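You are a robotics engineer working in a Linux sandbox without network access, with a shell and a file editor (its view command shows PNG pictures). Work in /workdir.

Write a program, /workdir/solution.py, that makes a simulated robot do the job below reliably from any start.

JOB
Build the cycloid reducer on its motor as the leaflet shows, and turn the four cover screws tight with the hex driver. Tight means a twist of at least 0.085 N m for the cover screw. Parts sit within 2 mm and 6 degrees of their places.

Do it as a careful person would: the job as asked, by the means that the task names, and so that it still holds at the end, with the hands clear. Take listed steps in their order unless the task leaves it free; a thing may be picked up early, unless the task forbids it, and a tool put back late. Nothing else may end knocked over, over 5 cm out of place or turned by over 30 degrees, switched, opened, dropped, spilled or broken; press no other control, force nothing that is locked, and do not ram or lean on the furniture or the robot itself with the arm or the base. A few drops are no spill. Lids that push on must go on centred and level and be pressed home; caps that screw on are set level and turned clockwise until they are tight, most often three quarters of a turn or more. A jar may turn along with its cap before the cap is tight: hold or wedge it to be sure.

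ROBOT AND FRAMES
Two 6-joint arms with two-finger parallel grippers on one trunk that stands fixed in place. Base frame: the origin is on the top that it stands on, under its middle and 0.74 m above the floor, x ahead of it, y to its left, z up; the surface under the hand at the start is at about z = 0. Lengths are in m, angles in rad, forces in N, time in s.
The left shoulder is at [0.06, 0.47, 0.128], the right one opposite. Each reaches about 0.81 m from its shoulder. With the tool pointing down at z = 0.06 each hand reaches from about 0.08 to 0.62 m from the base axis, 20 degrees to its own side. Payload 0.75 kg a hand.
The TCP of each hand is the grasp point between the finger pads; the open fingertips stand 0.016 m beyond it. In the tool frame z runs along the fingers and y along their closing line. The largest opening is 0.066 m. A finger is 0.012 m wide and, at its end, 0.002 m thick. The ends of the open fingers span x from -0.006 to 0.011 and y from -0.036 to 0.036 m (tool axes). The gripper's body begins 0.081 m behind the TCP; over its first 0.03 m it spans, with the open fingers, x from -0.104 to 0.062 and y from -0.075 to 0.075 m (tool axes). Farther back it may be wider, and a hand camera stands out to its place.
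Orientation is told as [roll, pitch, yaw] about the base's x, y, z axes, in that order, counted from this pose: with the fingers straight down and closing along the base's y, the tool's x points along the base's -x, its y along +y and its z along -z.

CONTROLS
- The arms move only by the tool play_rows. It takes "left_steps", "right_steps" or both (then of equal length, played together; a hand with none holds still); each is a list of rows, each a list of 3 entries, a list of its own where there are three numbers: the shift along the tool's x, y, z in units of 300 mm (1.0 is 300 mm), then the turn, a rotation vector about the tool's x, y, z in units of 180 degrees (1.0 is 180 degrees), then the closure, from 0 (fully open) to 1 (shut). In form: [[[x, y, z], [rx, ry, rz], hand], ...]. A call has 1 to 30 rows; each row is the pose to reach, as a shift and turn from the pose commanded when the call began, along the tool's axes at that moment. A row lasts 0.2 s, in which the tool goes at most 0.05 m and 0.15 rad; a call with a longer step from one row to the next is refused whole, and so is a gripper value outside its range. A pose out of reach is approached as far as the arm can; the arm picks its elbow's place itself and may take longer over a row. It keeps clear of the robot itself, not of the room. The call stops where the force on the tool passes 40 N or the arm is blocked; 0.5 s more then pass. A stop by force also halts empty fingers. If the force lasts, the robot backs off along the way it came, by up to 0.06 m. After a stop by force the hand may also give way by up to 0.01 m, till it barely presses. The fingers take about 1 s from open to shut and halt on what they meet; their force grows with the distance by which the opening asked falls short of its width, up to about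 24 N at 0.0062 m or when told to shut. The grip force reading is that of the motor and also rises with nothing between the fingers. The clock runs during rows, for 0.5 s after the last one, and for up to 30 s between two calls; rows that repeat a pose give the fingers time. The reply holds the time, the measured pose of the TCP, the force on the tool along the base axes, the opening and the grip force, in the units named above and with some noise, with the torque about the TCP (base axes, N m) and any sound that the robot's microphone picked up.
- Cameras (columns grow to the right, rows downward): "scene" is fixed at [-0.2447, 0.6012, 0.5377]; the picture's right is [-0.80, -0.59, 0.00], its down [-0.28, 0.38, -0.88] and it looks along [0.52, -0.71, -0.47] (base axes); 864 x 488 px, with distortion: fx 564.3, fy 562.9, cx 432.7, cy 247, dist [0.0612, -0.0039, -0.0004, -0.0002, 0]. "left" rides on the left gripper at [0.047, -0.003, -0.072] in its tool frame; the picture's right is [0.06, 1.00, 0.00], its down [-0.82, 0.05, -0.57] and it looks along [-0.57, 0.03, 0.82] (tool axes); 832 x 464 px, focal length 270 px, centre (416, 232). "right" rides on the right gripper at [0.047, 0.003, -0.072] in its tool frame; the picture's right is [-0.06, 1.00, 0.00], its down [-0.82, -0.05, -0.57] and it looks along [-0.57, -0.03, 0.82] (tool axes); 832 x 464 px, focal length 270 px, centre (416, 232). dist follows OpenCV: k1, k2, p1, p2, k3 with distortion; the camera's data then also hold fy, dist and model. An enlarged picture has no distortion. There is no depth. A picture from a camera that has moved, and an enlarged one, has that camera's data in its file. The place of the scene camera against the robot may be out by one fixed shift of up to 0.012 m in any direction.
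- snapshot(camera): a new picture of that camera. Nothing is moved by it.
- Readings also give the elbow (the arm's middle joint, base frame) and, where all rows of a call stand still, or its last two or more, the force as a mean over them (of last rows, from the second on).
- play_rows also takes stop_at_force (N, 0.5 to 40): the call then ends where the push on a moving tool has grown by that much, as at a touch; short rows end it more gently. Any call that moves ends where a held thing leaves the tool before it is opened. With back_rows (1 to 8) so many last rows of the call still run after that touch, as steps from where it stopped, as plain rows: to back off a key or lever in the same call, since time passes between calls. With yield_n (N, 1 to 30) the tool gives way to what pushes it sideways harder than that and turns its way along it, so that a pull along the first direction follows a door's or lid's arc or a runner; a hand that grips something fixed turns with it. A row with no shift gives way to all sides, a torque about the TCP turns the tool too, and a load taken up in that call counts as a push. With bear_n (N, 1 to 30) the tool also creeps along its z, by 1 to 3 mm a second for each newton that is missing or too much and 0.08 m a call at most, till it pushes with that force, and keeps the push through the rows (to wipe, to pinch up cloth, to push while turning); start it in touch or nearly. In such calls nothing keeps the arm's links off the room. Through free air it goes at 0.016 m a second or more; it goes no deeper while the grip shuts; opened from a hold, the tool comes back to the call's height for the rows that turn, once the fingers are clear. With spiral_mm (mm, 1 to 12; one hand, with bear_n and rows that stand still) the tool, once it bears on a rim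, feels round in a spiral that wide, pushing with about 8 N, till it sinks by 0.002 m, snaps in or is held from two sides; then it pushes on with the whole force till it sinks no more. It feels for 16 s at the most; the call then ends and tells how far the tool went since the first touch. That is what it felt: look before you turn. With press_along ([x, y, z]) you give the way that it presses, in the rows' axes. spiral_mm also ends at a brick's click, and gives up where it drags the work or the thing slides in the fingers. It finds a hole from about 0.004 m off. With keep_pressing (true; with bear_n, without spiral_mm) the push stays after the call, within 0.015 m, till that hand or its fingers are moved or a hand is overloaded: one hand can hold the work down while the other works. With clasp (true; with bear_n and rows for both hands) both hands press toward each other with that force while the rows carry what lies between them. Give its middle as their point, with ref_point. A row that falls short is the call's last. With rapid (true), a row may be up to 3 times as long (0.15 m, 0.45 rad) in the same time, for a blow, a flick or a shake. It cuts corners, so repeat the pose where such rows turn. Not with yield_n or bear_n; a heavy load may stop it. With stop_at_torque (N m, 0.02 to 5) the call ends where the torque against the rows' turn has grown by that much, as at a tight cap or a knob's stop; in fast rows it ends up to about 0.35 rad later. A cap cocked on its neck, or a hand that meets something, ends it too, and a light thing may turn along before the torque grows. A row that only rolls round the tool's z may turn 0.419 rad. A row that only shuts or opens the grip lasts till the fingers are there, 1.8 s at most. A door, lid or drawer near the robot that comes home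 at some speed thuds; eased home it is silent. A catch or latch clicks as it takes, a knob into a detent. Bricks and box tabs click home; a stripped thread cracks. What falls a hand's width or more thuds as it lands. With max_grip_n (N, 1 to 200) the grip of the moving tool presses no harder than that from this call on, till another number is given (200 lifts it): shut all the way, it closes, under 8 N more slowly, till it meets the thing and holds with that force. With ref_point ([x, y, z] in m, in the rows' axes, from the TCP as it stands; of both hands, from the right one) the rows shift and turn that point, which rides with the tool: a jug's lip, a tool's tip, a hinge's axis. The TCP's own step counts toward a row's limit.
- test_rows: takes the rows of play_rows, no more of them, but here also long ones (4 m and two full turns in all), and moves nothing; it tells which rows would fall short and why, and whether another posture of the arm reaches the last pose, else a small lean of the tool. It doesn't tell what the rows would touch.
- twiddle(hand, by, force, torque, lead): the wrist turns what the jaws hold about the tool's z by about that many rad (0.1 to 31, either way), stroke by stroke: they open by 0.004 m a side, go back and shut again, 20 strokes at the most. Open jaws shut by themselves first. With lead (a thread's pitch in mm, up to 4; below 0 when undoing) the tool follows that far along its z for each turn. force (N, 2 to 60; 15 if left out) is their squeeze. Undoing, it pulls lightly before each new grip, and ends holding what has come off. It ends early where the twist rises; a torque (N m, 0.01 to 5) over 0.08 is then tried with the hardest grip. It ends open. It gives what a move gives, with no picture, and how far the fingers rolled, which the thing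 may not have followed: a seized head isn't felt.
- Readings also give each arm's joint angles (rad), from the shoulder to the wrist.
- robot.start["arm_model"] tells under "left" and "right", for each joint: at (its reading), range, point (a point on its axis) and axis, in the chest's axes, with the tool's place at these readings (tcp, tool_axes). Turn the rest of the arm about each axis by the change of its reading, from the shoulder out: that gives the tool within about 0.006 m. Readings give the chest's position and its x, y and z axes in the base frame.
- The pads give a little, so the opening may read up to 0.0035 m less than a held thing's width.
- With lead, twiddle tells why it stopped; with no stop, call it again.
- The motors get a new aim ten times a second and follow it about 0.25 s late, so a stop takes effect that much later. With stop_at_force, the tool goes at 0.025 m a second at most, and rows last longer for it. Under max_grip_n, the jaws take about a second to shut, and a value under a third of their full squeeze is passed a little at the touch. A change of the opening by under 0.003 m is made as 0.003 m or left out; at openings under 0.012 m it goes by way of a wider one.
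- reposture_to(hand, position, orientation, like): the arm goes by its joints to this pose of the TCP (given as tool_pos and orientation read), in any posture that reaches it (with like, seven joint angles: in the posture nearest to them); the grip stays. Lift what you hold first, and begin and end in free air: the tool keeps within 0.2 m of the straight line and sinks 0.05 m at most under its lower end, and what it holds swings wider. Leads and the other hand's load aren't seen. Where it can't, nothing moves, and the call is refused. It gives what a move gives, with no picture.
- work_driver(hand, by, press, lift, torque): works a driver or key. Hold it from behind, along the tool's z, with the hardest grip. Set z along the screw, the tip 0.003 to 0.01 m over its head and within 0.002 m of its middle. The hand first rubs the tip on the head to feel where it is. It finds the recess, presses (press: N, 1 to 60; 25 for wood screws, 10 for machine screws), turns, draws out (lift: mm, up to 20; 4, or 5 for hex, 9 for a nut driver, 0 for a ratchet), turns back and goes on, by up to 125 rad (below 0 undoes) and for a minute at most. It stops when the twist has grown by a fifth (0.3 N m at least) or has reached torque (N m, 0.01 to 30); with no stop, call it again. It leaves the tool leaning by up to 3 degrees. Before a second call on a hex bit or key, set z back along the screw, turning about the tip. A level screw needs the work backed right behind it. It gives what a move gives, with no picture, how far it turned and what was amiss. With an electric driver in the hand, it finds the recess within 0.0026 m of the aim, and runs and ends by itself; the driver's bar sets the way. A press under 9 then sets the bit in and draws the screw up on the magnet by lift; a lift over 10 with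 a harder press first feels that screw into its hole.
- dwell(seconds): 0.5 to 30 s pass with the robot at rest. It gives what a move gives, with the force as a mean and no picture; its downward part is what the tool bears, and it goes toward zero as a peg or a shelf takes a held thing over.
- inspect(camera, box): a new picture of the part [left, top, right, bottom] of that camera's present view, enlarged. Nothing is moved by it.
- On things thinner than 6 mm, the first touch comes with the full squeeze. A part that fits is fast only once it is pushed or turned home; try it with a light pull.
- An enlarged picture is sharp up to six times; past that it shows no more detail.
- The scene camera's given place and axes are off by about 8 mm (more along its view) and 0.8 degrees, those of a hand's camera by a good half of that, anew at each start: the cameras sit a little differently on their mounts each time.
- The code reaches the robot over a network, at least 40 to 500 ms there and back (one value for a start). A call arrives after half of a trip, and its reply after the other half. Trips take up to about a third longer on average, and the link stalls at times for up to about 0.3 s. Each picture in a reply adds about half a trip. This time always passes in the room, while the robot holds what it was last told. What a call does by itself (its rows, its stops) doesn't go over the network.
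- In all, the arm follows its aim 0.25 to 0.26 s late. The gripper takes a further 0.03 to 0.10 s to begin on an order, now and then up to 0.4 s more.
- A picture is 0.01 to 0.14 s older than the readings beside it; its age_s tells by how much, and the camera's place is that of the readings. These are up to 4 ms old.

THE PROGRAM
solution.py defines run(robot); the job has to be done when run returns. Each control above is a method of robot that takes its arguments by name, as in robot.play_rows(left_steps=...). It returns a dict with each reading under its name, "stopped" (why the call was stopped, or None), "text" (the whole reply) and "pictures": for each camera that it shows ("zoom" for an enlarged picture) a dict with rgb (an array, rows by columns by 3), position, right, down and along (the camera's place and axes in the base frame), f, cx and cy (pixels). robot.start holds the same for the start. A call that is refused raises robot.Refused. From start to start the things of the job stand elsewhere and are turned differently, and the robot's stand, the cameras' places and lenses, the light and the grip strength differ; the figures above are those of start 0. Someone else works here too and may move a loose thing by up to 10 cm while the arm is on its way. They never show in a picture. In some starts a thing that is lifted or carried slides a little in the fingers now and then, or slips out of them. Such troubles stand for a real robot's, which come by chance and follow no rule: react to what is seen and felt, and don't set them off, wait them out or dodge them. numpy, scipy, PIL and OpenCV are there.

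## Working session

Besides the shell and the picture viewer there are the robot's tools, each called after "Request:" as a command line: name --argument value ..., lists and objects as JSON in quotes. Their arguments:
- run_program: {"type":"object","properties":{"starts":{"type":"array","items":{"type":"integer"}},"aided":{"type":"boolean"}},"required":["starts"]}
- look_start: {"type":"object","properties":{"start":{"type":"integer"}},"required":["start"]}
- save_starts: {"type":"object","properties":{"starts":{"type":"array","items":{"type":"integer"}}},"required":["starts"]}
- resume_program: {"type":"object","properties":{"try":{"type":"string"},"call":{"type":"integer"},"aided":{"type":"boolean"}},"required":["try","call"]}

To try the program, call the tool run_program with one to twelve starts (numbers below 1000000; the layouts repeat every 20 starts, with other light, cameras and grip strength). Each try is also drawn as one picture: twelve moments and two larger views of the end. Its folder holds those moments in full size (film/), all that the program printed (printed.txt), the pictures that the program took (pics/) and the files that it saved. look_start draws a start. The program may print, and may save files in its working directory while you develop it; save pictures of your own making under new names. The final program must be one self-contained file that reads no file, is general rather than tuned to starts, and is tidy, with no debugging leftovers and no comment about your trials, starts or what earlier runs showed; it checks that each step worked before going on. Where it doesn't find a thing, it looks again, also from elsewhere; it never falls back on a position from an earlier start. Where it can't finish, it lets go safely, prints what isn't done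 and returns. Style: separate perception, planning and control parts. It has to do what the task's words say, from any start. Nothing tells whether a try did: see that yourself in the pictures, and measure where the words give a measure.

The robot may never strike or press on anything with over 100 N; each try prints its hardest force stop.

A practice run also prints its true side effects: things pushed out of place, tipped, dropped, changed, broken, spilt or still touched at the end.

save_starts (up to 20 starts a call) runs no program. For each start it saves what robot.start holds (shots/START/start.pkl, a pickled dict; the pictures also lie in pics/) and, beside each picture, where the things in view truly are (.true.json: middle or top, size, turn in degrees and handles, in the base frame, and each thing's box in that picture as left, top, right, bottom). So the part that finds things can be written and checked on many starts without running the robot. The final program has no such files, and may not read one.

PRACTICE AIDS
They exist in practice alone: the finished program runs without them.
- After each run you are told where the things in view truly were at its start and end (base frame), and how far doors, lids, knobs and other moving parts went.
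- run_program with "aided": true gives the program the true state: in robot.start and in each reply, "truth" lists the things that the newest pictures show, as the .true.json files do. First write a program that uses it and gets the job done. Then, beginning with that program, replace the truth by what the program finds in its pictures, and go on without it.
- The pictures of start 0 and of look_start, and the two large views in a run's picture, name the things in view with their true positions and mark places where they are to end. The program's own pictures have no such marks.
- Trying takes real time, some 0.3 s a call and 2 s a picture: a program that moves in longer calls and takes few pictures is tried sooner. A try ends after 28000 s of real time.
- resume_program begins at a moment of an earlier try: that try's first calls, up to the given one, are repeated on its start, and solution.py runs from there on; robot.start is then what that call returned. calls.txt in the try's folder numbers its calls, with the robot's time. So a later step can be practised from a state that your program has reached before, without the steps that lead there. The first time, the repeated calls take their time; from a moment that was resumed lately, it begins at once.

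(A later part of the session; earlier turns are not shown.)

View /workdir/v/m.png

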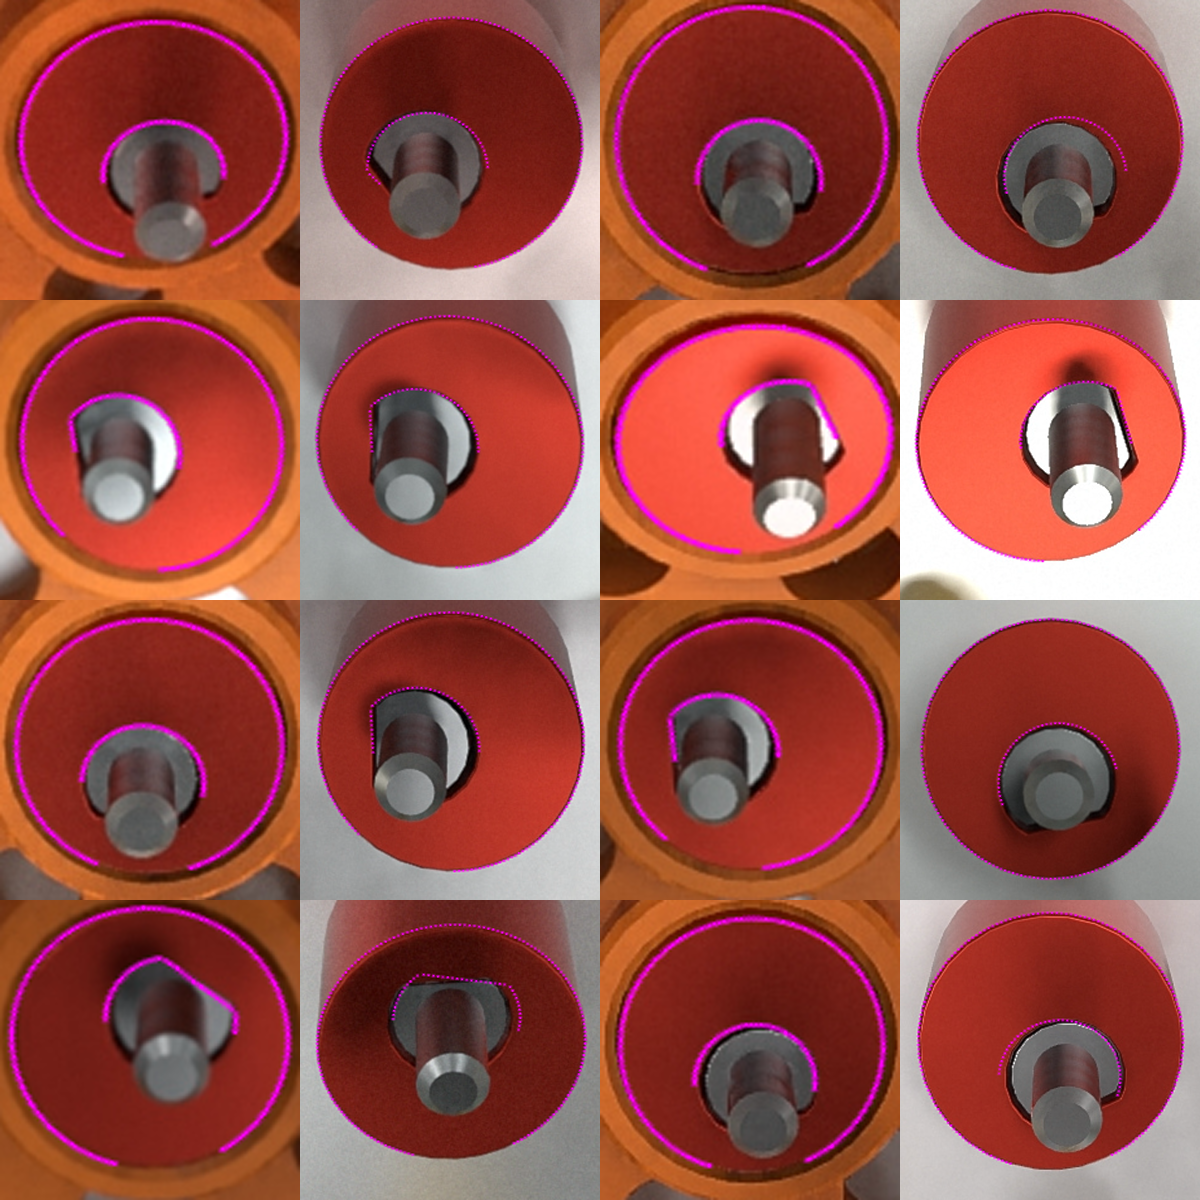

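```bash
cd /workdir; wc -l src/*; cat src/a_math.py src/b_vision.py src/c1_parts.py
```

```text
   118 src/a_math.py
   259 src/b_vision.py
   145 src/c1_parts.py
   161 src/c2_spot.py
    70 src/c3_fit.py
    75 src/d_chain.py
    46 src/d_chain2.py
   123 src/e1_plan.py
   120 src/e2_scene.py
   204 src/e3_grasp.py
    52 src/e4_drive.py
   176 src/f_arm.py
   150 src/g_cell.py
   143 src/h_fit.py
   133 src/i_drive.py
    86 src/z_run.py
  2061 total
import collections
import contextlib
import functools
import math

import cv2
import numpy as np
from scipy.ndimage import gaussian_filter1d
from scipy.spatial.transform import Rotation

# ======================================================================================
# Geometry.  A pose is a 4 x 4 matrix; lengths are in m and angles in rad.
# ======================================================================================

MM = 0.001
DEG = math.pi / 180
UP = np.array([0.0, 0.0, 1.0])
FINGERS_DOWN = np.diag([-1.0, 1.0, -1.0])
PAD = np.array([3.0, 0, 14.0]) * MM
HANDLE_PAD = np.array([2.0, 0, 4.0]) * MM
YAWS = np.arange(24) * 15 * DEG


def rot(vector):
    return cv2.Rodrigues(np.asarray(vector, float))[0]


def rot_vector(matrix):
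    return Rotation.from_matrix(matrix).as_rotvec()


def rot_y(angle):
    c, s = math.cos(angle), math.sin(angle)
    return np.array([[c, 0, s], [0, 1, 0], [-s, 0, c]])


def rot_z(angle):
    c, s = math.cos(angle), math.sin(angle)
    return np.array([[c, -s, 0], [s, c, 0], [0, 0, 1]])


def pose(position=(0, 0, 0), rotation=None):
    matrix = np.eye(4)
    matrix[:3, 3] = position
    if rotation is not None:
        matrix[:3, :3] = rotation
    return matrix


def inverse(matrix):
    return pose(-matrix[:3, :3].T @ matrix[:3, 3], matrix[:3, :3].T)


def apply(matrix, points):
    return np.asarray(points, float) @ matrix[:3, :3].T + matrix[:3, 3]


def shifted(matrix, shift):
    return pose(matrix[:3, 3] + shift, matrix[:3, :3])


def turned(matrix, centre, turn):
    """The pose turned about a point by a rotation vector."""
    return pose(centre - rot(turn) @ centre, rot(turn)) @ matrix


def twist_pose(twist):
    return pose(twist[:3], rot(twist[3:]))


def pose_twist(matrix):
    return np.r_[matrix[:3, 3], rot_vector(matrix[:3, :3])]


def difference(goal, start):
    """Shift and turn from one pose to another, along the axes of the frame they are given in."""
    return np.r_[goal[:3, 3] - start[:3, 3], rot_vector(goal[:3, :3] @ start[:3, :3].T)]


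def between(start, goal, share):
    step = difference(goal, start) * share
    return pose(start[:3, 3] + step[:3], rot(step[3:]) @ start[:3, :3])


def norm(vector):
    return float(np.linalg.norm(vector))


def unit(vector):
    return np.asarray(vector, float) / max(norm(vector), 1e-12)


def wrap(angle, period=2 * math.pi):
    return (angle + period / 2) % period - period / 2


def heading(vector):
    return math.atan2(vector[1], vector[0])


def level(angle):
    return np.array([math.cos(angle), math.sin(angle), 0.0])


def angle_between(a, b):
    return math.atan2(norm(np.cross(a, b)), float(np.dot(a, b)))


def turn_onto(a, b):
    """The smallest rotation that takes direction a to direction b."""
    return rot(unit(np.cross(a, b)) * angle_between(a, b))


def hand_rotation(yaw, pitch=0.0):
    """Fingers down, leaning by pitch about their closing line, then turned by yaw."""
    return rot_z(yaw) @ rot_y(pitch) @ FINGERS_DOWN


# ======================================================================================
# Perception: pictures, edge models and their fit
# ======================================================================================


class View:
    """One picture, with the pose of its camera (x right, y down, z along the view)."""

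    def __init__(self, picture):
        self.rgb = picture["rgb"]
        self.height, self.width = self.rgb.shape[:2]
        self.f = float(picture["f"])
        self.middle = np.array([picture["cx"], picture["cy"]], float)
        left, _, right = np.linalg.svd(np.column_stack([picture[k] for k in ("right", "down", "along")]))
        self.camera = pose(picture["position"], left @ right)
        self.blocked = np.zeros((self.height, self.width), np.uint8)
        self._blurred = {}

    def pixels(self, in_camera):
        return self.middle + self.f * in_camera[..., :2] / np.maximum(in_camera[..., 2:], 1e-4)

    def project(self, points):
        return self.pixels(apply(inverse(self.camera), points))

    def ray(self, pixels):
        flat = (np.asarray(pixels, float) - self.middle) / self.f
        return np.concatenate([flat, np.ones_like(flat[..., :1])], -1) @ self.camera[:3, :3].T

    def on_level(self, pixels, height):
        """Where the rays through pixels meet the level plane at this height."""
        ray, eye = self.ray(pixels), self.camera[:3, 3]
        return eye + ray * (height - eye[2]) / np.minimum(ray[..., 2:], -1e-3)

    def shows(self, pixels, margin=3):
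        x, y = np.atleast_2d(pixels).T
        inside = (x > margin) & (x < self.width - margin) & (y > margin) & (y < self.height - margin)
        inside[inside] = self.blocked[y[inside].astype(int), x[inside].astype(int)] == 0
        return inside

    def block(self, pixels, grow=0):
        """Leaves the convex hull of these pixels out of all fits."""
        hull = cv2.convexHull(np.clip(pixels, -2e4, 2e4).astype(np.int32))
        cv2.fillConvexPoly(self.blocked, hull, 1)
        if grow >= 1:
            cv2.polylines(self.blocked, [hull], True, 1, int(2 * grow))

    def colours(self):
        return colour_masks(self)

    def blurred(self, sigma):
        key = round(2 * math.log2(sigma))
        if key not in self._blurred:
            tone = np.sqrt(self.rgb.astype(np.float32) + 12) * 22
            self._blurred[key] = cv2.GaussianBlur(tone, (0, 0), 2 ** (key / 2))
        return self._blurred[key]

    def sample(self, pixels, sigma=0.7):
        at = (pixels - 0.5).astype(np.float32)
        return cv2.remap(self.blurred(sigma), at[..., 0], at[..., 1], cv2.INTER_LINEAR, borderMode=cv2.BORDER_REPLICATE)


class Shape:
    """The edges of a thing in its own frame, and upright cylinders that may hide them.  Given in mm.

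    Its edges are true within rough.  Of a black thing only the outline shows.
    """

    def __init__(self, spacing=1.0, rough=0.3, black=False):
        self.spacing, self.rough, self.black = spacing, rough, black
        self.points, self.tangents = np.zeros((0, 3)), np.zeros((0, 3))
        self.walls, self.solids = [], []

    def path(self, corners):
        corners = np.asarray(corners, float)
        run = np.r_[0, np.cumsum(np.linalg.norm(np.diff(corners, axis=0), axis=1))]
        count = max(2, round(run[-1] / self.spacing))
        at = (np.arange(count) + 0.5) * run[-1] / count
        points, ahead, behind = (np.column_stack([np.interp(at + step, run, c) for c in corners.T])
                                 for step in (0, 0.2, -0.2))
        self.points = np.vstack([self.points, points * MM])
        self.tangents = np.vstack([self.tangents, (ahead - behind) / 0.4])
        return self

    def ring(self, radius, z, at=(0, 0), arc=(0, 2 * math.pi)):
        angles = np.linspace(*arc, 121)
        return self.path(np.column_stack([at[0] + radius * np.cos(angles), at[1] + radius * np.sin(angles),
                                          np.full(121, z)]))

    def solid(self, radius, low, high, at=(0, 0)):
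        self.solids.append(np.array([*at, radius, low, high]) * MM)
        return self

    def cylinder(self, radius, low, high, at=(0, 0)):
        self.walls.append(np.array([*at, radius, low, high]) * MM)
        return self.solid(radius, low, high, at)

    def add(self, other, placement):
        """Takes in another shape that stands upright at this pose."""
        self.points = np.vstack([self.points, apply(placement, other.points)])
        self.tangents = np.vstack([self.tangents, other.tangents @ placement[:3, :3].T])
        for mine, theirs in ((self.walls, other.walls), (self.solids, other.solids)):
            for x, y, radius, low, high in theirs:
                foot = apply(placement, [x, y, low])
                mine.append(np.array([foot[0], foot[1], radius, foot[2], foot[2] + high - low]))
        return self

    def hides(self, points, eye):
        """For each point, whether a solid lies between it and the eye (one for all, or one for each)."""
        if not self.solids or not len(points):
            return np.zeros(len(points), bool)
        x, y, radius, low, high = np.array(self.solids).T[:, :, None]
        slack = 0.1 * MM
        way = eye - points
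        rise = np.where(np.abs(way[:, 2]) < 1e-9, 1e-9, way[:, 2])
        a, b = (low + slack - points[:, 2]) / rise, (high - slack - points[:, 2]) / rise
        enter, leave = np.maximum(np.minimum(a, b), 0), np.minimum(np.maximum(a, b), 1)
        dx, dy = points[:, 0] - x, points[:, 1] - y
        nearest = -(dx * way[:, 0] + dy * way[:, 1]) / (way[:, 0] ** 2 + way[:, 1] ** 2 + 1e-12)
        nearest = np.minimum(np.maximum(nearest, enter), leave)
        gap = np.hypot(dx + nearest * way[:, 0], dy + nearest * way[:, 1])
        return ((leave > enter) & (gap < radius - slack)).any(0)

    def edges(self, eye):
        """Points and tangents of the edges and outlines that an eye at this place can see."""
        points, tangents = [self.points], [self.tangents]
        for x, y, radius, low, high in self.walls:
            way = eye[:2] - (x, y)
            if norm(way) > 1.5 * radius:
                heights = np.arange(low + 0.7 * MM, high - 0.4 * MM, self.spacing * MM)
                for side in (-1, 1):
                    rim = (x, y, 0) + radius * level(heading(way) + side * math.acos(radius / norm(way)))
                    points.append(rim + heights[:, None] * UP)
                    tangents.append(np.tile(UP, (len(heights), 1)))
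        points, tangents = np.vstack(points), np.vstack(tangents)
        seen = ~self.hides(points, eye)
        if self.black:
            seen &= ~self.hides(points, 2 * points - eye)
        return points[seen], tangents[seen]


def visible_edges(view, shape, placement):
    """The shape's edge points that the view shows, with their pixels and normals."""
    local = inverse(view.camera) @ placement
    points, tangents = shape.edges(inverse(local)[:3, 3])
    pixels = view.pixels(apply(local, points))
    seen = view.shows(pixels) & (apply(local, points)[:, 2] > 0.02)
    points, pixels = points[seen], pixels[seen]
    along = view.pixels(apply(local, points + 0.1 * MM * tangents[seen])) - pixels
    along /= np.linalg.norm(along, axis=1, keepdims=True) + 1e-12
    return points, pixels, along[:, ::-1] * (-1, 1)


def nearest_edges(view, pixels, normals, reach):
    """For each pixel, how far along its normal the likeliest edge lies (nan where there is none)."""
    step = max(0.7, reach / 5)
    offsets = np.arange(-7, 8) * step
    line = pixels[:, None] + offsets[:, None] * normals[:, None]
    along = (normals[:, ::-1] * (-1.5, 1.5))[:, None]
    profile = sum(view.sample(line + k * along, step) for k in (-1, 0, 1)) / 3
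    slope = np.linalg.norm(profile[:, 2:] - profile[:, :-2], axis=2)
    before, here, after = slope[:, :-2], slope[:, 1:-1], slope[:, 2:]
    offsets = offsets[2:-2]
    peak = (here >= before) & (here > after) & (here > 5)
    merit = peak * np.sqrt(here) * np.exp(-(offsets / reach) ** 2)
    pick = np.arange(len(pixels)), merit.argmax(1)
    fine = 0.5 * (before[pick] - after[pick]) / np.minimum(before[pick] - 2 * here[pick] + after[pick], -1e-6)
    return np.where(merit[pick] > 0, offsets[pick[1]] + step * fine, np.nan)


class Fit:
    """A fitted pose, the share of its edges that were found, and the information in it (own frame)."""

    def __init__(self, placement, share=0.0, count=0, information=None):
        self.pose, self.share, self.count = placement, share, count
        self.information = np.zeros((6, 6)) if information is None else information


def fit_edges(views, shape, start, spread, reaches=(2.0, 1.4, 1.0, 0.7, 0.5, 0.35, 0.3), frame=None):
    """Moves the shape from start till its edges lie on those in the views.

    spread tells how far it may shift along, and turn about, the axes of a frame (by default those of the base);
    reaches are the distances (mm) over which the edges are sought, round by round.
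    """
    placement, local = start, inverse(pose(start[:3, 3]) if frame is None else frame) @ start
    turn = local[:3, :3]
    scaled = np.block([[turn, np.cross(local[:3, 3], turn.T).T], [0 * turn, turn]]) / np.array(spread)[:, None]
    stiffness = scaled.T @ scaled
    for reach in reaches:
        rows, gaps, noises, count = [], [], [], 0
        for view in views:
            points, pixels, normals = visible_edges(view, shape, placement)
            if not len(points):
                continue
            local = inverse(view.camera) @ placement
            in_camera = apply(local, points)
            per_mm = view.f * MM / np.median(in_camera[:, 2])
            found = nearest_edges(view, pixels, normals, max(reach * per_mm, 1.6))
            slant = -(normals * in_camera[:, :2]).sum(1) / in_camera[:, 2]
            pull = (np.column_stack([normals, slant]) * view.f / in_camera[:, 2:]) @ local[:3, :3]
            keep = ~np.isnan(found)
            rows.append(np.hstack([pull, np.cross(points, pull)])[keep])
            gaps.append(found[keep])
            noises.append(np.full(keep.sum(), max(reach * per_mm / 3.5, 0.45)))
            count += len(points)
        if sum(map(len, gaps)) < 10:
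            return Fit(placement)
        noise = np.concatenate(noises)
        rows, gaps = np.vstack(rows) / noise[:, None], np.concatenate(gaps) / noise
        strayed, step = pose_twist(inverse(start) @ placement), np.zeros(6)
        for width in (3.0, 2.0, 1.5, 1.0, 1.0, 1.0):
            weight = 0.15 / (1 + ((gaps - rows @ step) / width) ** 2)
            information = rows.T @ (rows * weight[:, None])
            step = np.linalg.solve(information + stiffness, rows.T @ (weight * gaps) - stiffness @ strayed)
        placement = placement @ twist_pose(step)
    return Fit(placement, float((np.abs(gaps - rows @ step) < 1.6).sum() / count), count, information)


def search_edges(view, shape, guesses, reach, grain, keep, level):
    """The best few poses among the guesses, each slid across the view by up to reach."""
    eye = view.camera[:3, 3]
    depth = apply(inverse(view.camera), guesses[0][:3, 3])[2]
    shrink = max(1.0, grain * view.f / depth)
    size = round(view.width / shrink), round(view.height / shrink)
    small = cv2.resize(view.blurred(0.7), size, interpolation=cv2.INTER_AREA)
    gx, gy = (cv2.Sobel(small, cv2.CV_32F, *order) / 4 for order in ((1, 0), (0, 1)))
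    free = cv2.resize(view.blocked, size, interpolation=cv2.INTER_NEAREST) == 0
    slope = np.sqrt((gx * gx + gy * gy).sum(2))
    strength = slope / (slope + 12) * free
    doubled = np.arctan2(2 * (gx * gy).sum(2), (gx * gx - gy * gy).sum(2))
    span = max(1, round(reach * view.f / depth / shrink))
    maps = [np.pad(cv2.GaussianBlur(strength * np.cos(doubled - k * math.pi / 4), (0, 0), 0.7), span)
            for k in range(8)]
    results = []
    for guess in guesses:
        _, pixels, normals = visible_edges(view, shape, guess)
        stride = max(1, len(pixels) // 400)
        cells = (pixels[::stride] * size / (view.width, view.height)).astype(int)
        kinds = np.round(np.arctan2(normals[::stride, 1], normals[::stride, 0]) / (math.pi / 8)).astype(int) % 8
        score = np.zeros((2 * span + 1, 2 * span + 1), np.float32)
        for (x, y), kind in zip(cells, kinds):
            score += maps[kind][y:y + 2 * span + 1, x:x + 2 * span + 1]
        for _ in range(2):
            y, x = np.unravel_index(score.argmax(), score.shape)
            old = view.project(guess[:3, 3])
            new = old + (np.array([x, y]) - span) * shrink
            place = view.on_level(new, guess[2, 3]) if level else eye + unit(view.ray(new)) * norm(guess[:3, 3] - eye)
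            results.append((score[y, x] / (len(cells) + 20), pose(place, guess[:3, :3])))
            score[max(0, y - 2):y + 3, max(0, x - 2):x + 3] = -np.inf
    return [placement for _, placement in sorted(results, key=lambda item: -item[0])[:keep]]


def locate(view, shape, guesses, reach, spread, grain=1.0 * MM, keep=3, frame=None, level=False):
    """Searches round the guesses, at their height if level is set, and returns the best fit."""
    starts = search_edges(view, shape, guesses, reach, grain, keep, level)
    reaches = np.geomspace(2.5 * grain / MM, shape.rough, 8)
    return max((fit_edges([view], shape, start, spread, reaches, frame) for start in starts), key=lambda fit: fit.share)


# ======================================================================================
# Perception: the parts of the kit.  The motor's frame lies on its plate, x toward the first pin.
# ======================================================================================

PLATE_HEIGHT = 0.060
PINS = [44 * level(k * 2 * math.pi / 7)[:2] for k in range(7)]
POSTS = [np.array([52.0 * a, 52.0 * b]) for a, b in ((1, 1), (-1, 1), (-1, -1), (1, -1))]


def motor_shape():
    shape = Shape(1.3).cylinder(3, 16, 26).ring(3, 26).ring(2, 27).solid(4, 0, 16)
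    for turn in range(4):
        shape.path(np.array([[62.75, -44, 0], [62.75, 44, 0]]) @ rot_z(turn * math.pi / 2))
    for at in PINS:
        shape.ring(3, 0, at).cylinder(3, 0, 20, at).ring(3, 20, at).ring(2, 21, at).solid(2, 19, 21, at)
    for at in POSTS:
        shape.cylinder(9, 0, 25.6, at).solid(6.25, 25, 28, at)
        shape.ring(9, 25.6, at).ring(6.25, 28, at).ring(4.1, 29, at).ring(3.1, 28, at)
    return shape


def roller_shape():
    return Shape(0.6).cylinder(7, 0.8, 15.2).ring(7, 0.8).ring(7, 15.2).ring(6.2, 16).ring(4, 16).ring(3.2, 15.2)


def cam_shape():
    """x points from the cam's middle away from its bore."""
    shape = Shape(0.6).cylinder(12, 0.3, 16.7).ring(12, 0.3).ring(11.9, 17)
    return shape.ring(5.55, 17, (-3, 0), (-2.37, 2.37)).path([[-7, -3.7, 17], [-7, 3.7, 17]])


def disc_shape():
    """x points at a lobe."""
    turn = np.linspace(0, 2 * math.pi, 241)
    middle, outward = (44 * np.exp(1j * turn) + k * 3 * np.exp(7j * turn) for k in (1, 7))
    rim = middle - 7.5 * outward / np.abs(outward)
    shape = Shape(1.2).cylinder(16, 7.6, 15.9).ring(16, 15.9).ring(12.2, 15.9).solid(33.4, 0, 7.6)
    for height in (0, 7.6):
        shape.path(np.column_stack([rim.real, rim.imag, np.full(len(rim), height)]))
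    for way in (level(k * math.pi / 3)[:2] for k in range(6)):
        shape.ring(6.55, 7.6, 24.5 * way).solid(10.4, 0, 7.6, 29 * way)
    return shape


def flange_shape():
    """x points at a pin."""
    shape = Shape(1.0).solid(29.7, 16.5, 21.3).ring(29.7, 16.5).ring(29.7, 21.3)
    shape.cylinder(12.45, 21.3, 49).ring(12.45, 49).ring(11.45, 50).ring(4.3, 50)
    for k in range(6):
        shape.cylinder(3, 0.5, 16.5, 24.5 * level(k * math.pi / 3)[:2])
    return shape


def bearing_shape():
    return Shape(1.0).cylinder(21, 0.5, 11.4).ring(21, 11.4).ring(18.6, 12).ring(14.75, 12).ring(12.7, 11.6)


def cover_shape():
    """The arms lie on the diagonals, as the posts do."""
    shape = Shape(1.5).cylinder(25, 6.7, 19.8).ring(25, 19.9).ring(22.15, 20)
    for at in POSTS:
        way = heading(at)
        shape.ring(3.4, 6.7, at).ring(10.3, 6.7, at, (way - 1.5, way + 1.5))
        for share in np.linspace(0.4, 1, 6):
            shape.solid(10.2, 0, 6.7, share * at)
        for side in (-1, 1):
            shape.path(np.array([[30, side * 12.25, 6.7], [73, side * 10.3, 6.7]]) @ rot_z(-way))
    return shape


def screw_shape():
    """z runs from the tip to the head."""
    shape = Shape(0.4, 0.6, True).cylinder(2.9, 0.6, 16).solid(2.2, 0, 1).ring(2.2, 0).ring(2.9, 0.6)
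    return shape.cylinder(5, 16, 21.5).solid(4.5, 21, 22).ring(5, 16).ring(5, 21.5).ring(4.5, 22)


def head_shape():
    """What shows of a screw in its hole."""
    return Shape(0.4).cylinder(5, 16, 21.5).ring(5, 21.5).ring(3.4, 22).ring(5, 16.1)


def driver_shape():
    """z runs from the tip to the handle, x through a corner of the handle and of the bit."""
    shape = Shape(1.0).solid(13.2, 66, 122).solid(8.4, 60, 125.6).solid(5.6, 52, 60).solid(2.45, 0.7, 52)
    corners = np.array([level(k * math.pi / 3) for k in range(7)])
    for radius, height in ((11.1, 126), (15.4, 122.4), (15.4, 66.5), (6.8, 52), (2.1, 0)):
        shape.path(radius * corners + height * UP)
    for corner in corners[:6]:
        shape.path([radius * corner + height * UP for radius, height in ((6.8, 52), (9.4, 61), (15.4, 66.5), (15.4, 122))])
        shape.path([2.89 * corner + height * UP for height in (0.8, 51)])
    return shape


def slab(low, high, radius, half=(0, 0), at=(0, 0), turn=0.0):
    """An upright block with rounded corners, from mm: its middle as a pose, its half sizes and its rounding."""
    return pose(np.array([*at, (low + high) / 2]) * MM, rot_z(turn)), np.array([*half, (high - low) / 2]) * MM, radius * MM


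def slab_points(slabs):
    """Points on the lower and upper rims of these slabs."""
    rim = np.array([level(k * math.pi / 6) for k in range(12)]).round(9)
    return np.vstack([apply(middle, rim * radius + np.sign(rim) * half * (share, share, 0) + end * half * UP)
                      for middle, half, radius in slabs for end in (-1, 1)
                      for share in ((1, 0.75, 0.5) if half[0] else (1,))])


class Kind:
    """What is known of one kind of part; lengths are given in mm and angles in degrees.

    period is the turn after which it looks the same (0 for a round thing).  The fingers take it where it is
    width across: a standing one with their tips at floor, a lying one at hold.  tilts are those at which it rests.
    """

    def __init__(self, name, count, shape, slabs, period, width, floor, hold=0, tilts=(0,)):
        self.name, self.count, self.shape, self.slabs, self.period = name, count, shape, slabs, period * DEG
        self.width, self.floor, self.hold, self.tilts = width * MM, floor * MM, hold * MM, np.array(tilts) * DEG
        self.points = slab_points(slabs)
        self.height = self.points[:, 2].max()
        self.middle = self.height / 2 * UP
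        self.size = np.linalg.norm(self.points - self.middle, axis=1).max()
        self.grain = 0.6 * MM if self.size < 0.025 else 1.2 * MM

    def resting(self, place, yaw, tilt):
        """Its pose with its middle over a place on a level surface."""
        rotation = rot_z(yaw) @ rot_y(tilt)
        lowest = (self.points @ rotation.T)[:, 2].min()
        return pose(place - (rotation @ self.middle) * (1, 1, 0) - lowest * UP, rotation)

    def turns(self):
        """The turns about its axis that make no difference."""
        return [pose(rotation=rot_z(turn)) for turn in np.arange(0, 6.2, self.period or 15 * DEG)]


ROLLER = Kind("roller", 7, roller_shape(), [slab(0, 16, 7)], 0, 14, 4.5, 11, (0, 90))
CAM = Kind("cam", 1, cam_shape(), [slab(0, 17, 12)], 360, 24, 6, 12)
DISC = Kind("disc", 1, disc_shape(), [slab(0, 7.6, 39.5), slab(0, 16.6, 16)], 60, 32, 9.6)
FLANGE = Kind("flange", 1, flange_shape(), [slab(0, 21.3, 30), slab(0, 50, 12.5)], 60, 25, 31, 40)
BEARING = Kind("bearing", 1, bearing_shape(), [slab(0, 12, 21)], 0, 42, 3)
COVER = Kind("cover", 1, cover_shape(), [slab(0, 6.8, 11.5, (72.5, 0), turn=k * math.pi / 4) for k in (1, 3)]
             + [slab(0, 6.8, 27.5), slab(0, 20, 25)], 90, 50, 9.5)
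SCREW = Kind("screw", 4, screw_shape(), [slab(0.5, 16, 3), slab(16, 22, 5)], 0, 10, 16.8, 18.4, (81.5, 180))
DRIVER = Kind("driver", 1, driver_shape(), [slab(0, 55, 3), slab(52, 66, 9), slab(66, 126, 15.4)], 60, 26.7, 76, 92)
PARTS = [ROLLER, CAM, DISC, FLANGE, BEARING, COVER, SCREW]
```

```bash
cd /workdir; cat src/c2_spot.py src/c3_fit.py
```

```text
# ======================================================================================
# Perception: the own fingers, and things on the bench by their colours
# ======================================================================================


def finger_outline(opening):
    """For each finger (mm, hand frame): outer root, outer tip, the two inner tips, inner root."""
    corners = np.array([[13.4, 12.9, -8.0], [8.6, 1.5, 17.0], [8.6, 0, 17.0], [-1.25, -0.1, 16.7], [-14.1, 3.5, -18.3]])
    return [(corners + (0, opening / 2 / MM, 0)) * (1, side, 1) for side in (-1, 1)]


def finger_shape(opening):
    shape = Shape(0.8)
    for outer_root, outer_tip, front, back, inner_root in finger_outline(opening):
        for a, b in ((outer_tip, outer_root), (front, back), (back, inner_root)):
            shape.path([a + 0.5 * unit(b - a), b - 0.5 * unit(b - a)])
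    return shape


def block_fingers(view, hand, opening):
    for outer_root, outer_tip, front, back, inner_root in finger_outline(opening):
        knuckle = outer_tip + 1.75 * (outer_root - outer_tip)
        root = back + 2.1 * (inner_root - back)
        outward = (0, math.copysign(250, root[1]), 0)
        for corners in ([knuckle, outer_tip, front, back, root], [knuckle, root, root + outward, knuckle + outward]):
            view.block(view.project(apply(hand, np.array(corners) * MM)), grow=view.f / 130)


def colour_masks(view):
    """Which pixels have which colour, judged against the bench's green."""
    tone = np.log(cv2.GaussianBlur(view.rgb.astype(np.float32), (0, 0), 0.8) + 8)
    red, blue, light = tone[..., 0] - tone[..., 1], tone[..., 2] - tone[..., 1], tone[..., 1]
    green = (np.abs(red + blue + 0.26) < 0.13) & (np.abs(red - blue) < 0.22) & (light > 4.3) & (view.blocked == 0)
    bench = [np.median(c[green]) for c in (red, blue, light)] if green.mean() > 0.02 else [-0.12, -0.12, 5.1]
    red, blue, light = red - bench[0], blue - bench[1], light - bench[2]
    hue, chroma = np.degrees(np.arctan2(blue, red)), np.hypot(red, blue)
    masks = {
        "bench": (red + blue < 0.13) & (chroma < 0.2) & (light > -0.9),
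        "brass": (np.abs(hue + 73) < 18) & (chroma > 0.35),
        "orange": (np.abs(hue + 40) < 15) & (chroma > 0.5),
        "red": (np.abs(hue + 2) < 18) & (chroma > 0.6),
        "blue": (np.abs(hue - 138) < 25) & (chroma > 0.4),
        "black": (light < -0.85) & (chroma < 0.45),
        "dark": (light < -0.6) & (chroma < 0.5) & ~((red + blue < 0.1) & (light > -0.85)),
        "pale": (red + blue > 0.14) & (chroma < 0.4) & (light > -0.5),
    }
    masks.update(grey=~masks["bench"] & (chroma < 0.4), ground=masks["bench"] | masks["brass"], dull=~masks["pale"])
    masks["any"] = True
    return {name: (mask & (view.blocked == 0)).astype(np.float32) for name, mask in masks.items()}


def annulus(inner, outer):
    return lambda x, y: (np.hypot(x, y) >= inner) & (np.hypot(x, y) <= outer)


def oblong(low, high, half):
    return lambda x, y: (x >= low) & (x <= high) & (np.abs(y) <= half)


def frame(inside, outside):
    return lambda x, y: outside(x, y) & ~inside(x, y)


def cross(reach, half):
    return lambda x, y: annulus(25, reach)(x, y) & (np.abs(np.abs(x) - np.abs(y)) < half * math.sqrt(2))


def screw_patch(x, y):
    return oblong(-11, 5, 2.3)(x, y) | oblong(5, 10.5, 4.3)(x, y)


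# kind: half its size and the grain (mm), the turns to try, the least score, and its patches,
# each with colour, height (mm), region and weight.
PATTERNS = {
    "roller": (17, 1.0, [0], 0.3, [("brass", 16, annulus(4.0, 6.3), 1), ("bench", 8, annulus(12, 16), 1.5)]),
    "cam": (22, 1.5, [0], 0.35, [("red", 17, annulus(7, 11), 1), ("ground", 8, annulus(17, 21), 1)]),
    "disc": (50, 3.0, [0], 0.4, [("orange", 8, annulus(0, 38), 1), ("ground", 4, annulus(43, 49), 0.5)]),
    "flange": (46, 2.0, [0], 0.3, [("dark", 16, annulus(0, 28), 2), ("ground", 16, annulus(36, 45), 1)]),
    "bearing": (32, 1.5, [0], 0.4, [("grey", 12, annulus(13, 20), 1), ("ground", 6, annulus(26, 31), 1.5),
                                    ("bench", 6, annulus(0, 7), 0.3)]),
    "cover": (84, 3.0, np.arange(0, 90, 6), 0.5, [("blue", 5, cross(80, 8), 1), ("blue", 15, annulus(21, 26), 0.3)]),
    "screw": (20, 1.0, np.arange(0, 360, 15), 0.4,
              [("black", 4, screw_patch, 1), ("ground", 4, frame(oblong(-14, 14, 7), oblong(-18, 18, 11)), 2),
               ("ground", 4, frame(oblong(-11, 2, 4.2), oblong(-11, 2, 6.5)), 0.4)]),
    "driver": (26, 2.0, [0], 0.6, [("red", 128, annulus(8, 13), 1), ("ground", 128, annulus(20, 25), 0.15)]),
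    "rack": (102, 2.0, np.arange(0, 180, 3), 0.5,
             [("brass", 16, oblong(-88, 88, 11), 1), ("bench", 8, frame(oblong(-93, 93, 15), oblong(-99, 99, 21)), 0.5)]),
    "leaflet": (240, 5.0, np.arange(-30, 31, 2), 0.3,
                [("pale", 4, oblong(2, 14, 208), 1), ("bench", 0, oblong(-18, -4, 208), 0.5),
                 ("bench", 0, frame(oblong(0, 16, 220), oblong(0, 16, 238)), 1)]),
    "motor": (104, 4.0, np.arange(0, 90, 10), 0.4, [("pale", 60, oblong(-60, 60, 60), 1), ("dull", 60, annulus(92, 104), 2)]),
}


def bench_window(view, margin):
    """The least and the greatest x and y of the bench that the view shows from steeply enough."""
    eye = view.camera[:3, 3]
    border = view.on_level([(x, y) for x in (0, view.width) for y in (0, view.height)], 0.0)[:, :2]
    return (np.maximum(border.min(0) - margin, eye[:2] - 0.1 - 0.8 * eye[2]),
            np.minimum(border.max(0) + margin, eye[:2] + 0.1 + 0.8 * eye[2]))


def level_map(view, image, height, corner, grain, cells):
    """The image as it lies on a level plane; rows run along y and columns along x."""
    to_world = np.array([[grain, 0, corner[0]], [0, grain, corner[1]], [0, 0, height], [0, 0, 1]])
    lens = np.array([[view.f, 0, view.middle[0] - 0.5], [0, view.f, view.middle[1] - 0.5], [0, 0, 1]])
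    to_image = lens @ inverse(view.camera)[:3] @ to_world
    flat = cv2.warpPerspective(image, to_image, cells, flags=cv2.INTER_LINEAR | cv2.WARP_INVERSE_MAP)
    ahead = to_image[2, 0] * np.arange(cells[0]) + to_image[2, 1] * np.arange(cells[1])[:, None] + to_image[2, 2]
    return flat * (ahead > 0).astype(np.float32)


@functools.cache
def stencils(kind):
    """For each patch of a pattern, its kernels at all the turns."""
    half, grain, turns, _, patches = PATTERNS[kind]
    x, y = np.meshgrid(*[np.arange(-round(half / grain), round(half / grain) + 1) * grain] * 2)
    cos, sin = (f(np.radians(turns))[:, None, None] for f in (np.cos, np.sin))
    regions = [region(x * cos + y * sin, y * cos - x * sin) for _, _, region, _ in patches]
    return [(region / region.sum((1, 2), keepdims=True)).astype(np.float32) for region in regions]


def pattern_score(kind, maps, kernels):
    score = 1
    for layers, kernel, (_, _, _, weight) in zip(maps, kernels, PATTERNS[kind][4]):
        hits, shown = (cv2.filter2D(layer, -1, kernel, borderType=cv2.BORDER_CONSTANT) for layer in layers)
        score = score * np.maximum(hits / np.maximum(shown, 0.8), 0) ** weight
    return score


def spot(views, kind):
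    """Places on the bench that look like this kind of thing in the views taken together, as (score, pose)."""
    half, grain, turns, least, patches = PATTERNS[kind]
    size = round(half / grain)
    borders = np.vstack([bench_window(view, half * MM) for view in views])
    corner = borders.min(0)
    cells = tuple(np.maximum((borders.max(0) - corner) / (grain * MM), 4).astype(int).tolist())
    maps = []
    for colour, height, _, _ in patches:
        hits, shown = (sum(level_map(view, view.colours[name], height * MM, corner, grain * MM, cells) for view in views)
                       for name in (colour, "any"))
        maps.append([hits / np.maximum(shown, 1), np.minimum(shown, 1)])
    kernels = [kernel.mean(0) for kernel in stencils(kind)]
    rough = pattern_score(kind, maps, kernels)
    found = []
    for _ in range(12):
        row, column = np.unravel_index(rough.argmax(), rough.shape)
        if rough[row, column] < least * (0.4 if len(turns) > 1 else 1):
            break
        cv2.circle(rough, (int(column), int(row)), size, 0, -1)
        span = round(1.4 * size)
        top, left = max(0, row - span), max(0, column - span)
        near = [[layer[top:row + span, left:column + span] for layer in layers] for layers in maps]
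        scores = np.array([pattern_score(kind, near, kernels) for kernels in zip(*stencils(kind))])
        turn, row, column = np.unravel_index(scores.argmax(), scores.shape)
        place = pose([*(corner + np.array([left + column, top + row]) * grain * MM), 0], rot_z(turns[turn] * DEG))
        if scores.max() > least and all(norm(place[:2, 3] - other[:2, 3]) > 0.6 * half * MM for _, other in found):
            found.append((float(scores.max()), place))
    return sorted(found, key=lambda item: -item[0])


# ======================================================================================
# Perception: the exact pose of one thing in a close view
# ======================================================================================


def spans(width, step):
    """Values about zero, at most step apart, that cover this width."""
    return np.linspace(-width / 2, width / 2, 1 + 2 * math.ceil(width / 2 / step))


def fit_fingers(view, hand, opening):
    view.blocked[:] = 0
    guesses = [shifted(hand, depth * unit(hand[:3, 3] - view.camera[:3, 3])) for depth in spans(0.024, 0.004)]
    return locate(view, finger_shape(opening), guesses, 0.02, [0.006] * 3 + [0.009] * 3, 0.7 * MM, 4)


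def fit_motor(view, shape, guess, reach, sweep):
    """The bare motor.  Only its pins tell its quarter turns apart, so each quarter of the sweep gets its own fit."""
    sight, fits = unit(guess[:3, 3] - view.camera[:3, 3]), []
    for turns in np.array_split(spans(sweep, 0.06), math.ceil(sweep / 1.6)):
        guesses = [shifted(guess, depth * sight) @ pose(rotation=rot_z(turn))
                   for turn in turns for depth in spans(0.8 * reach, 0.01)]
        fits.append(locate(view, shape, guesses, reach, [0.02] * 3 + [0.1] * 3, 1.5 * MM + reach / 80, 5))
    return max(fits, key=lambda fit: fit.share)


def fit_resting(view, kind, placement, reach, sweep=0.0):
    """A thing that rests near this pose, turned by up to half the sweep about the vertical."""
    middle = apply(placement, kind.middle)
    turns = sweep > 0 or (kind is not FLANGE and (kind.period > 0 or abs(placement[2, 2]) < 0.9))
    guesses = [turned(placement, middle, turn * UP) for turn in spans(sweep, 8 * DEG)]
    spread = [0.005, 0.005, 0.002, 0.005, 0.005, 0.1 if turns else 0.001]
    return locate(view, kind.shape, guesses, reach, spread, kind.grain, frame=pose(middle))


def fit_fallen(view, kind, placement, reach):
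    """A thing that rests near this place in any of the ways that it can."""
    place = np.array([*apply(placement, kind.middle)[:2], apply(placement, kind.points)[:, 2].min()])
    fits = []
    for tilt in kind.tilts:
        sweep = 2 * math.pi if 0.1 < tilt < 3.0 else kind.period
        fits.append(fit_resting(view, kind, kind.resting(place, heading(placement[:3, 0]), tilt), reach, sweep))
        if fits[-1].share > 0.75:
            break
    return max(fits, key=lambda fit: fit.share)


def fit_held(view, kind, hand, held, play=1.0):
    """A thing between the fingers: it can slide along them and turn about their closing line."""
    if kind is SCREW:
        view.blocked[:] = 0
    pads = hand @ pose(HANDLE_PAD if kind is DRIVER else PAD)
    guesses = [shifted(turned(hand @ held, pads[:3, 3], turn * hand[:3, 1]), depth * hand[:3, 2])
               for turn in spans(0.3 * (play - 1), 0.08) for depth in spans(0.008 * (play - 1), 0.004)]
    spread = [0.001, 0.0005, 0.001, 0.025, 0.04, 0.02] if kind is DRIVER else [0.002, 0.0007, 0.002, 0.025, 0.06, 0.025]
    return locate(view, kind.shape, guesses, 0.003 * play, spread, kind.grain, frame=pads)


def fit_assembly(view, shape, motor):
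    return locate(view, shape, [motor], 0.003, [0.002, 0.002, 0.002, 0.01, 0.01, 0.01], keep=2)


def fit_seated(view, kind, seat, heights, play=0.0004):
    """A thing that is on its seat's axis, within play, but perhaps not down."""
    shape = head_shape() if kind is SCREW else kind.shape
    spread, frame = [play, play, 0.003, 0.02, 0.02, 0.08 if kind.period else 0.001], shifted(seat, kind.middle)
    return max((fit_edges([view], shape, shifted(seat, height * UP), spread, (1.4, 1.0, 0.7, 0.5, 0.35, 0.3), frame)
                for height in heights), key=lambda fit: fit.share)
```

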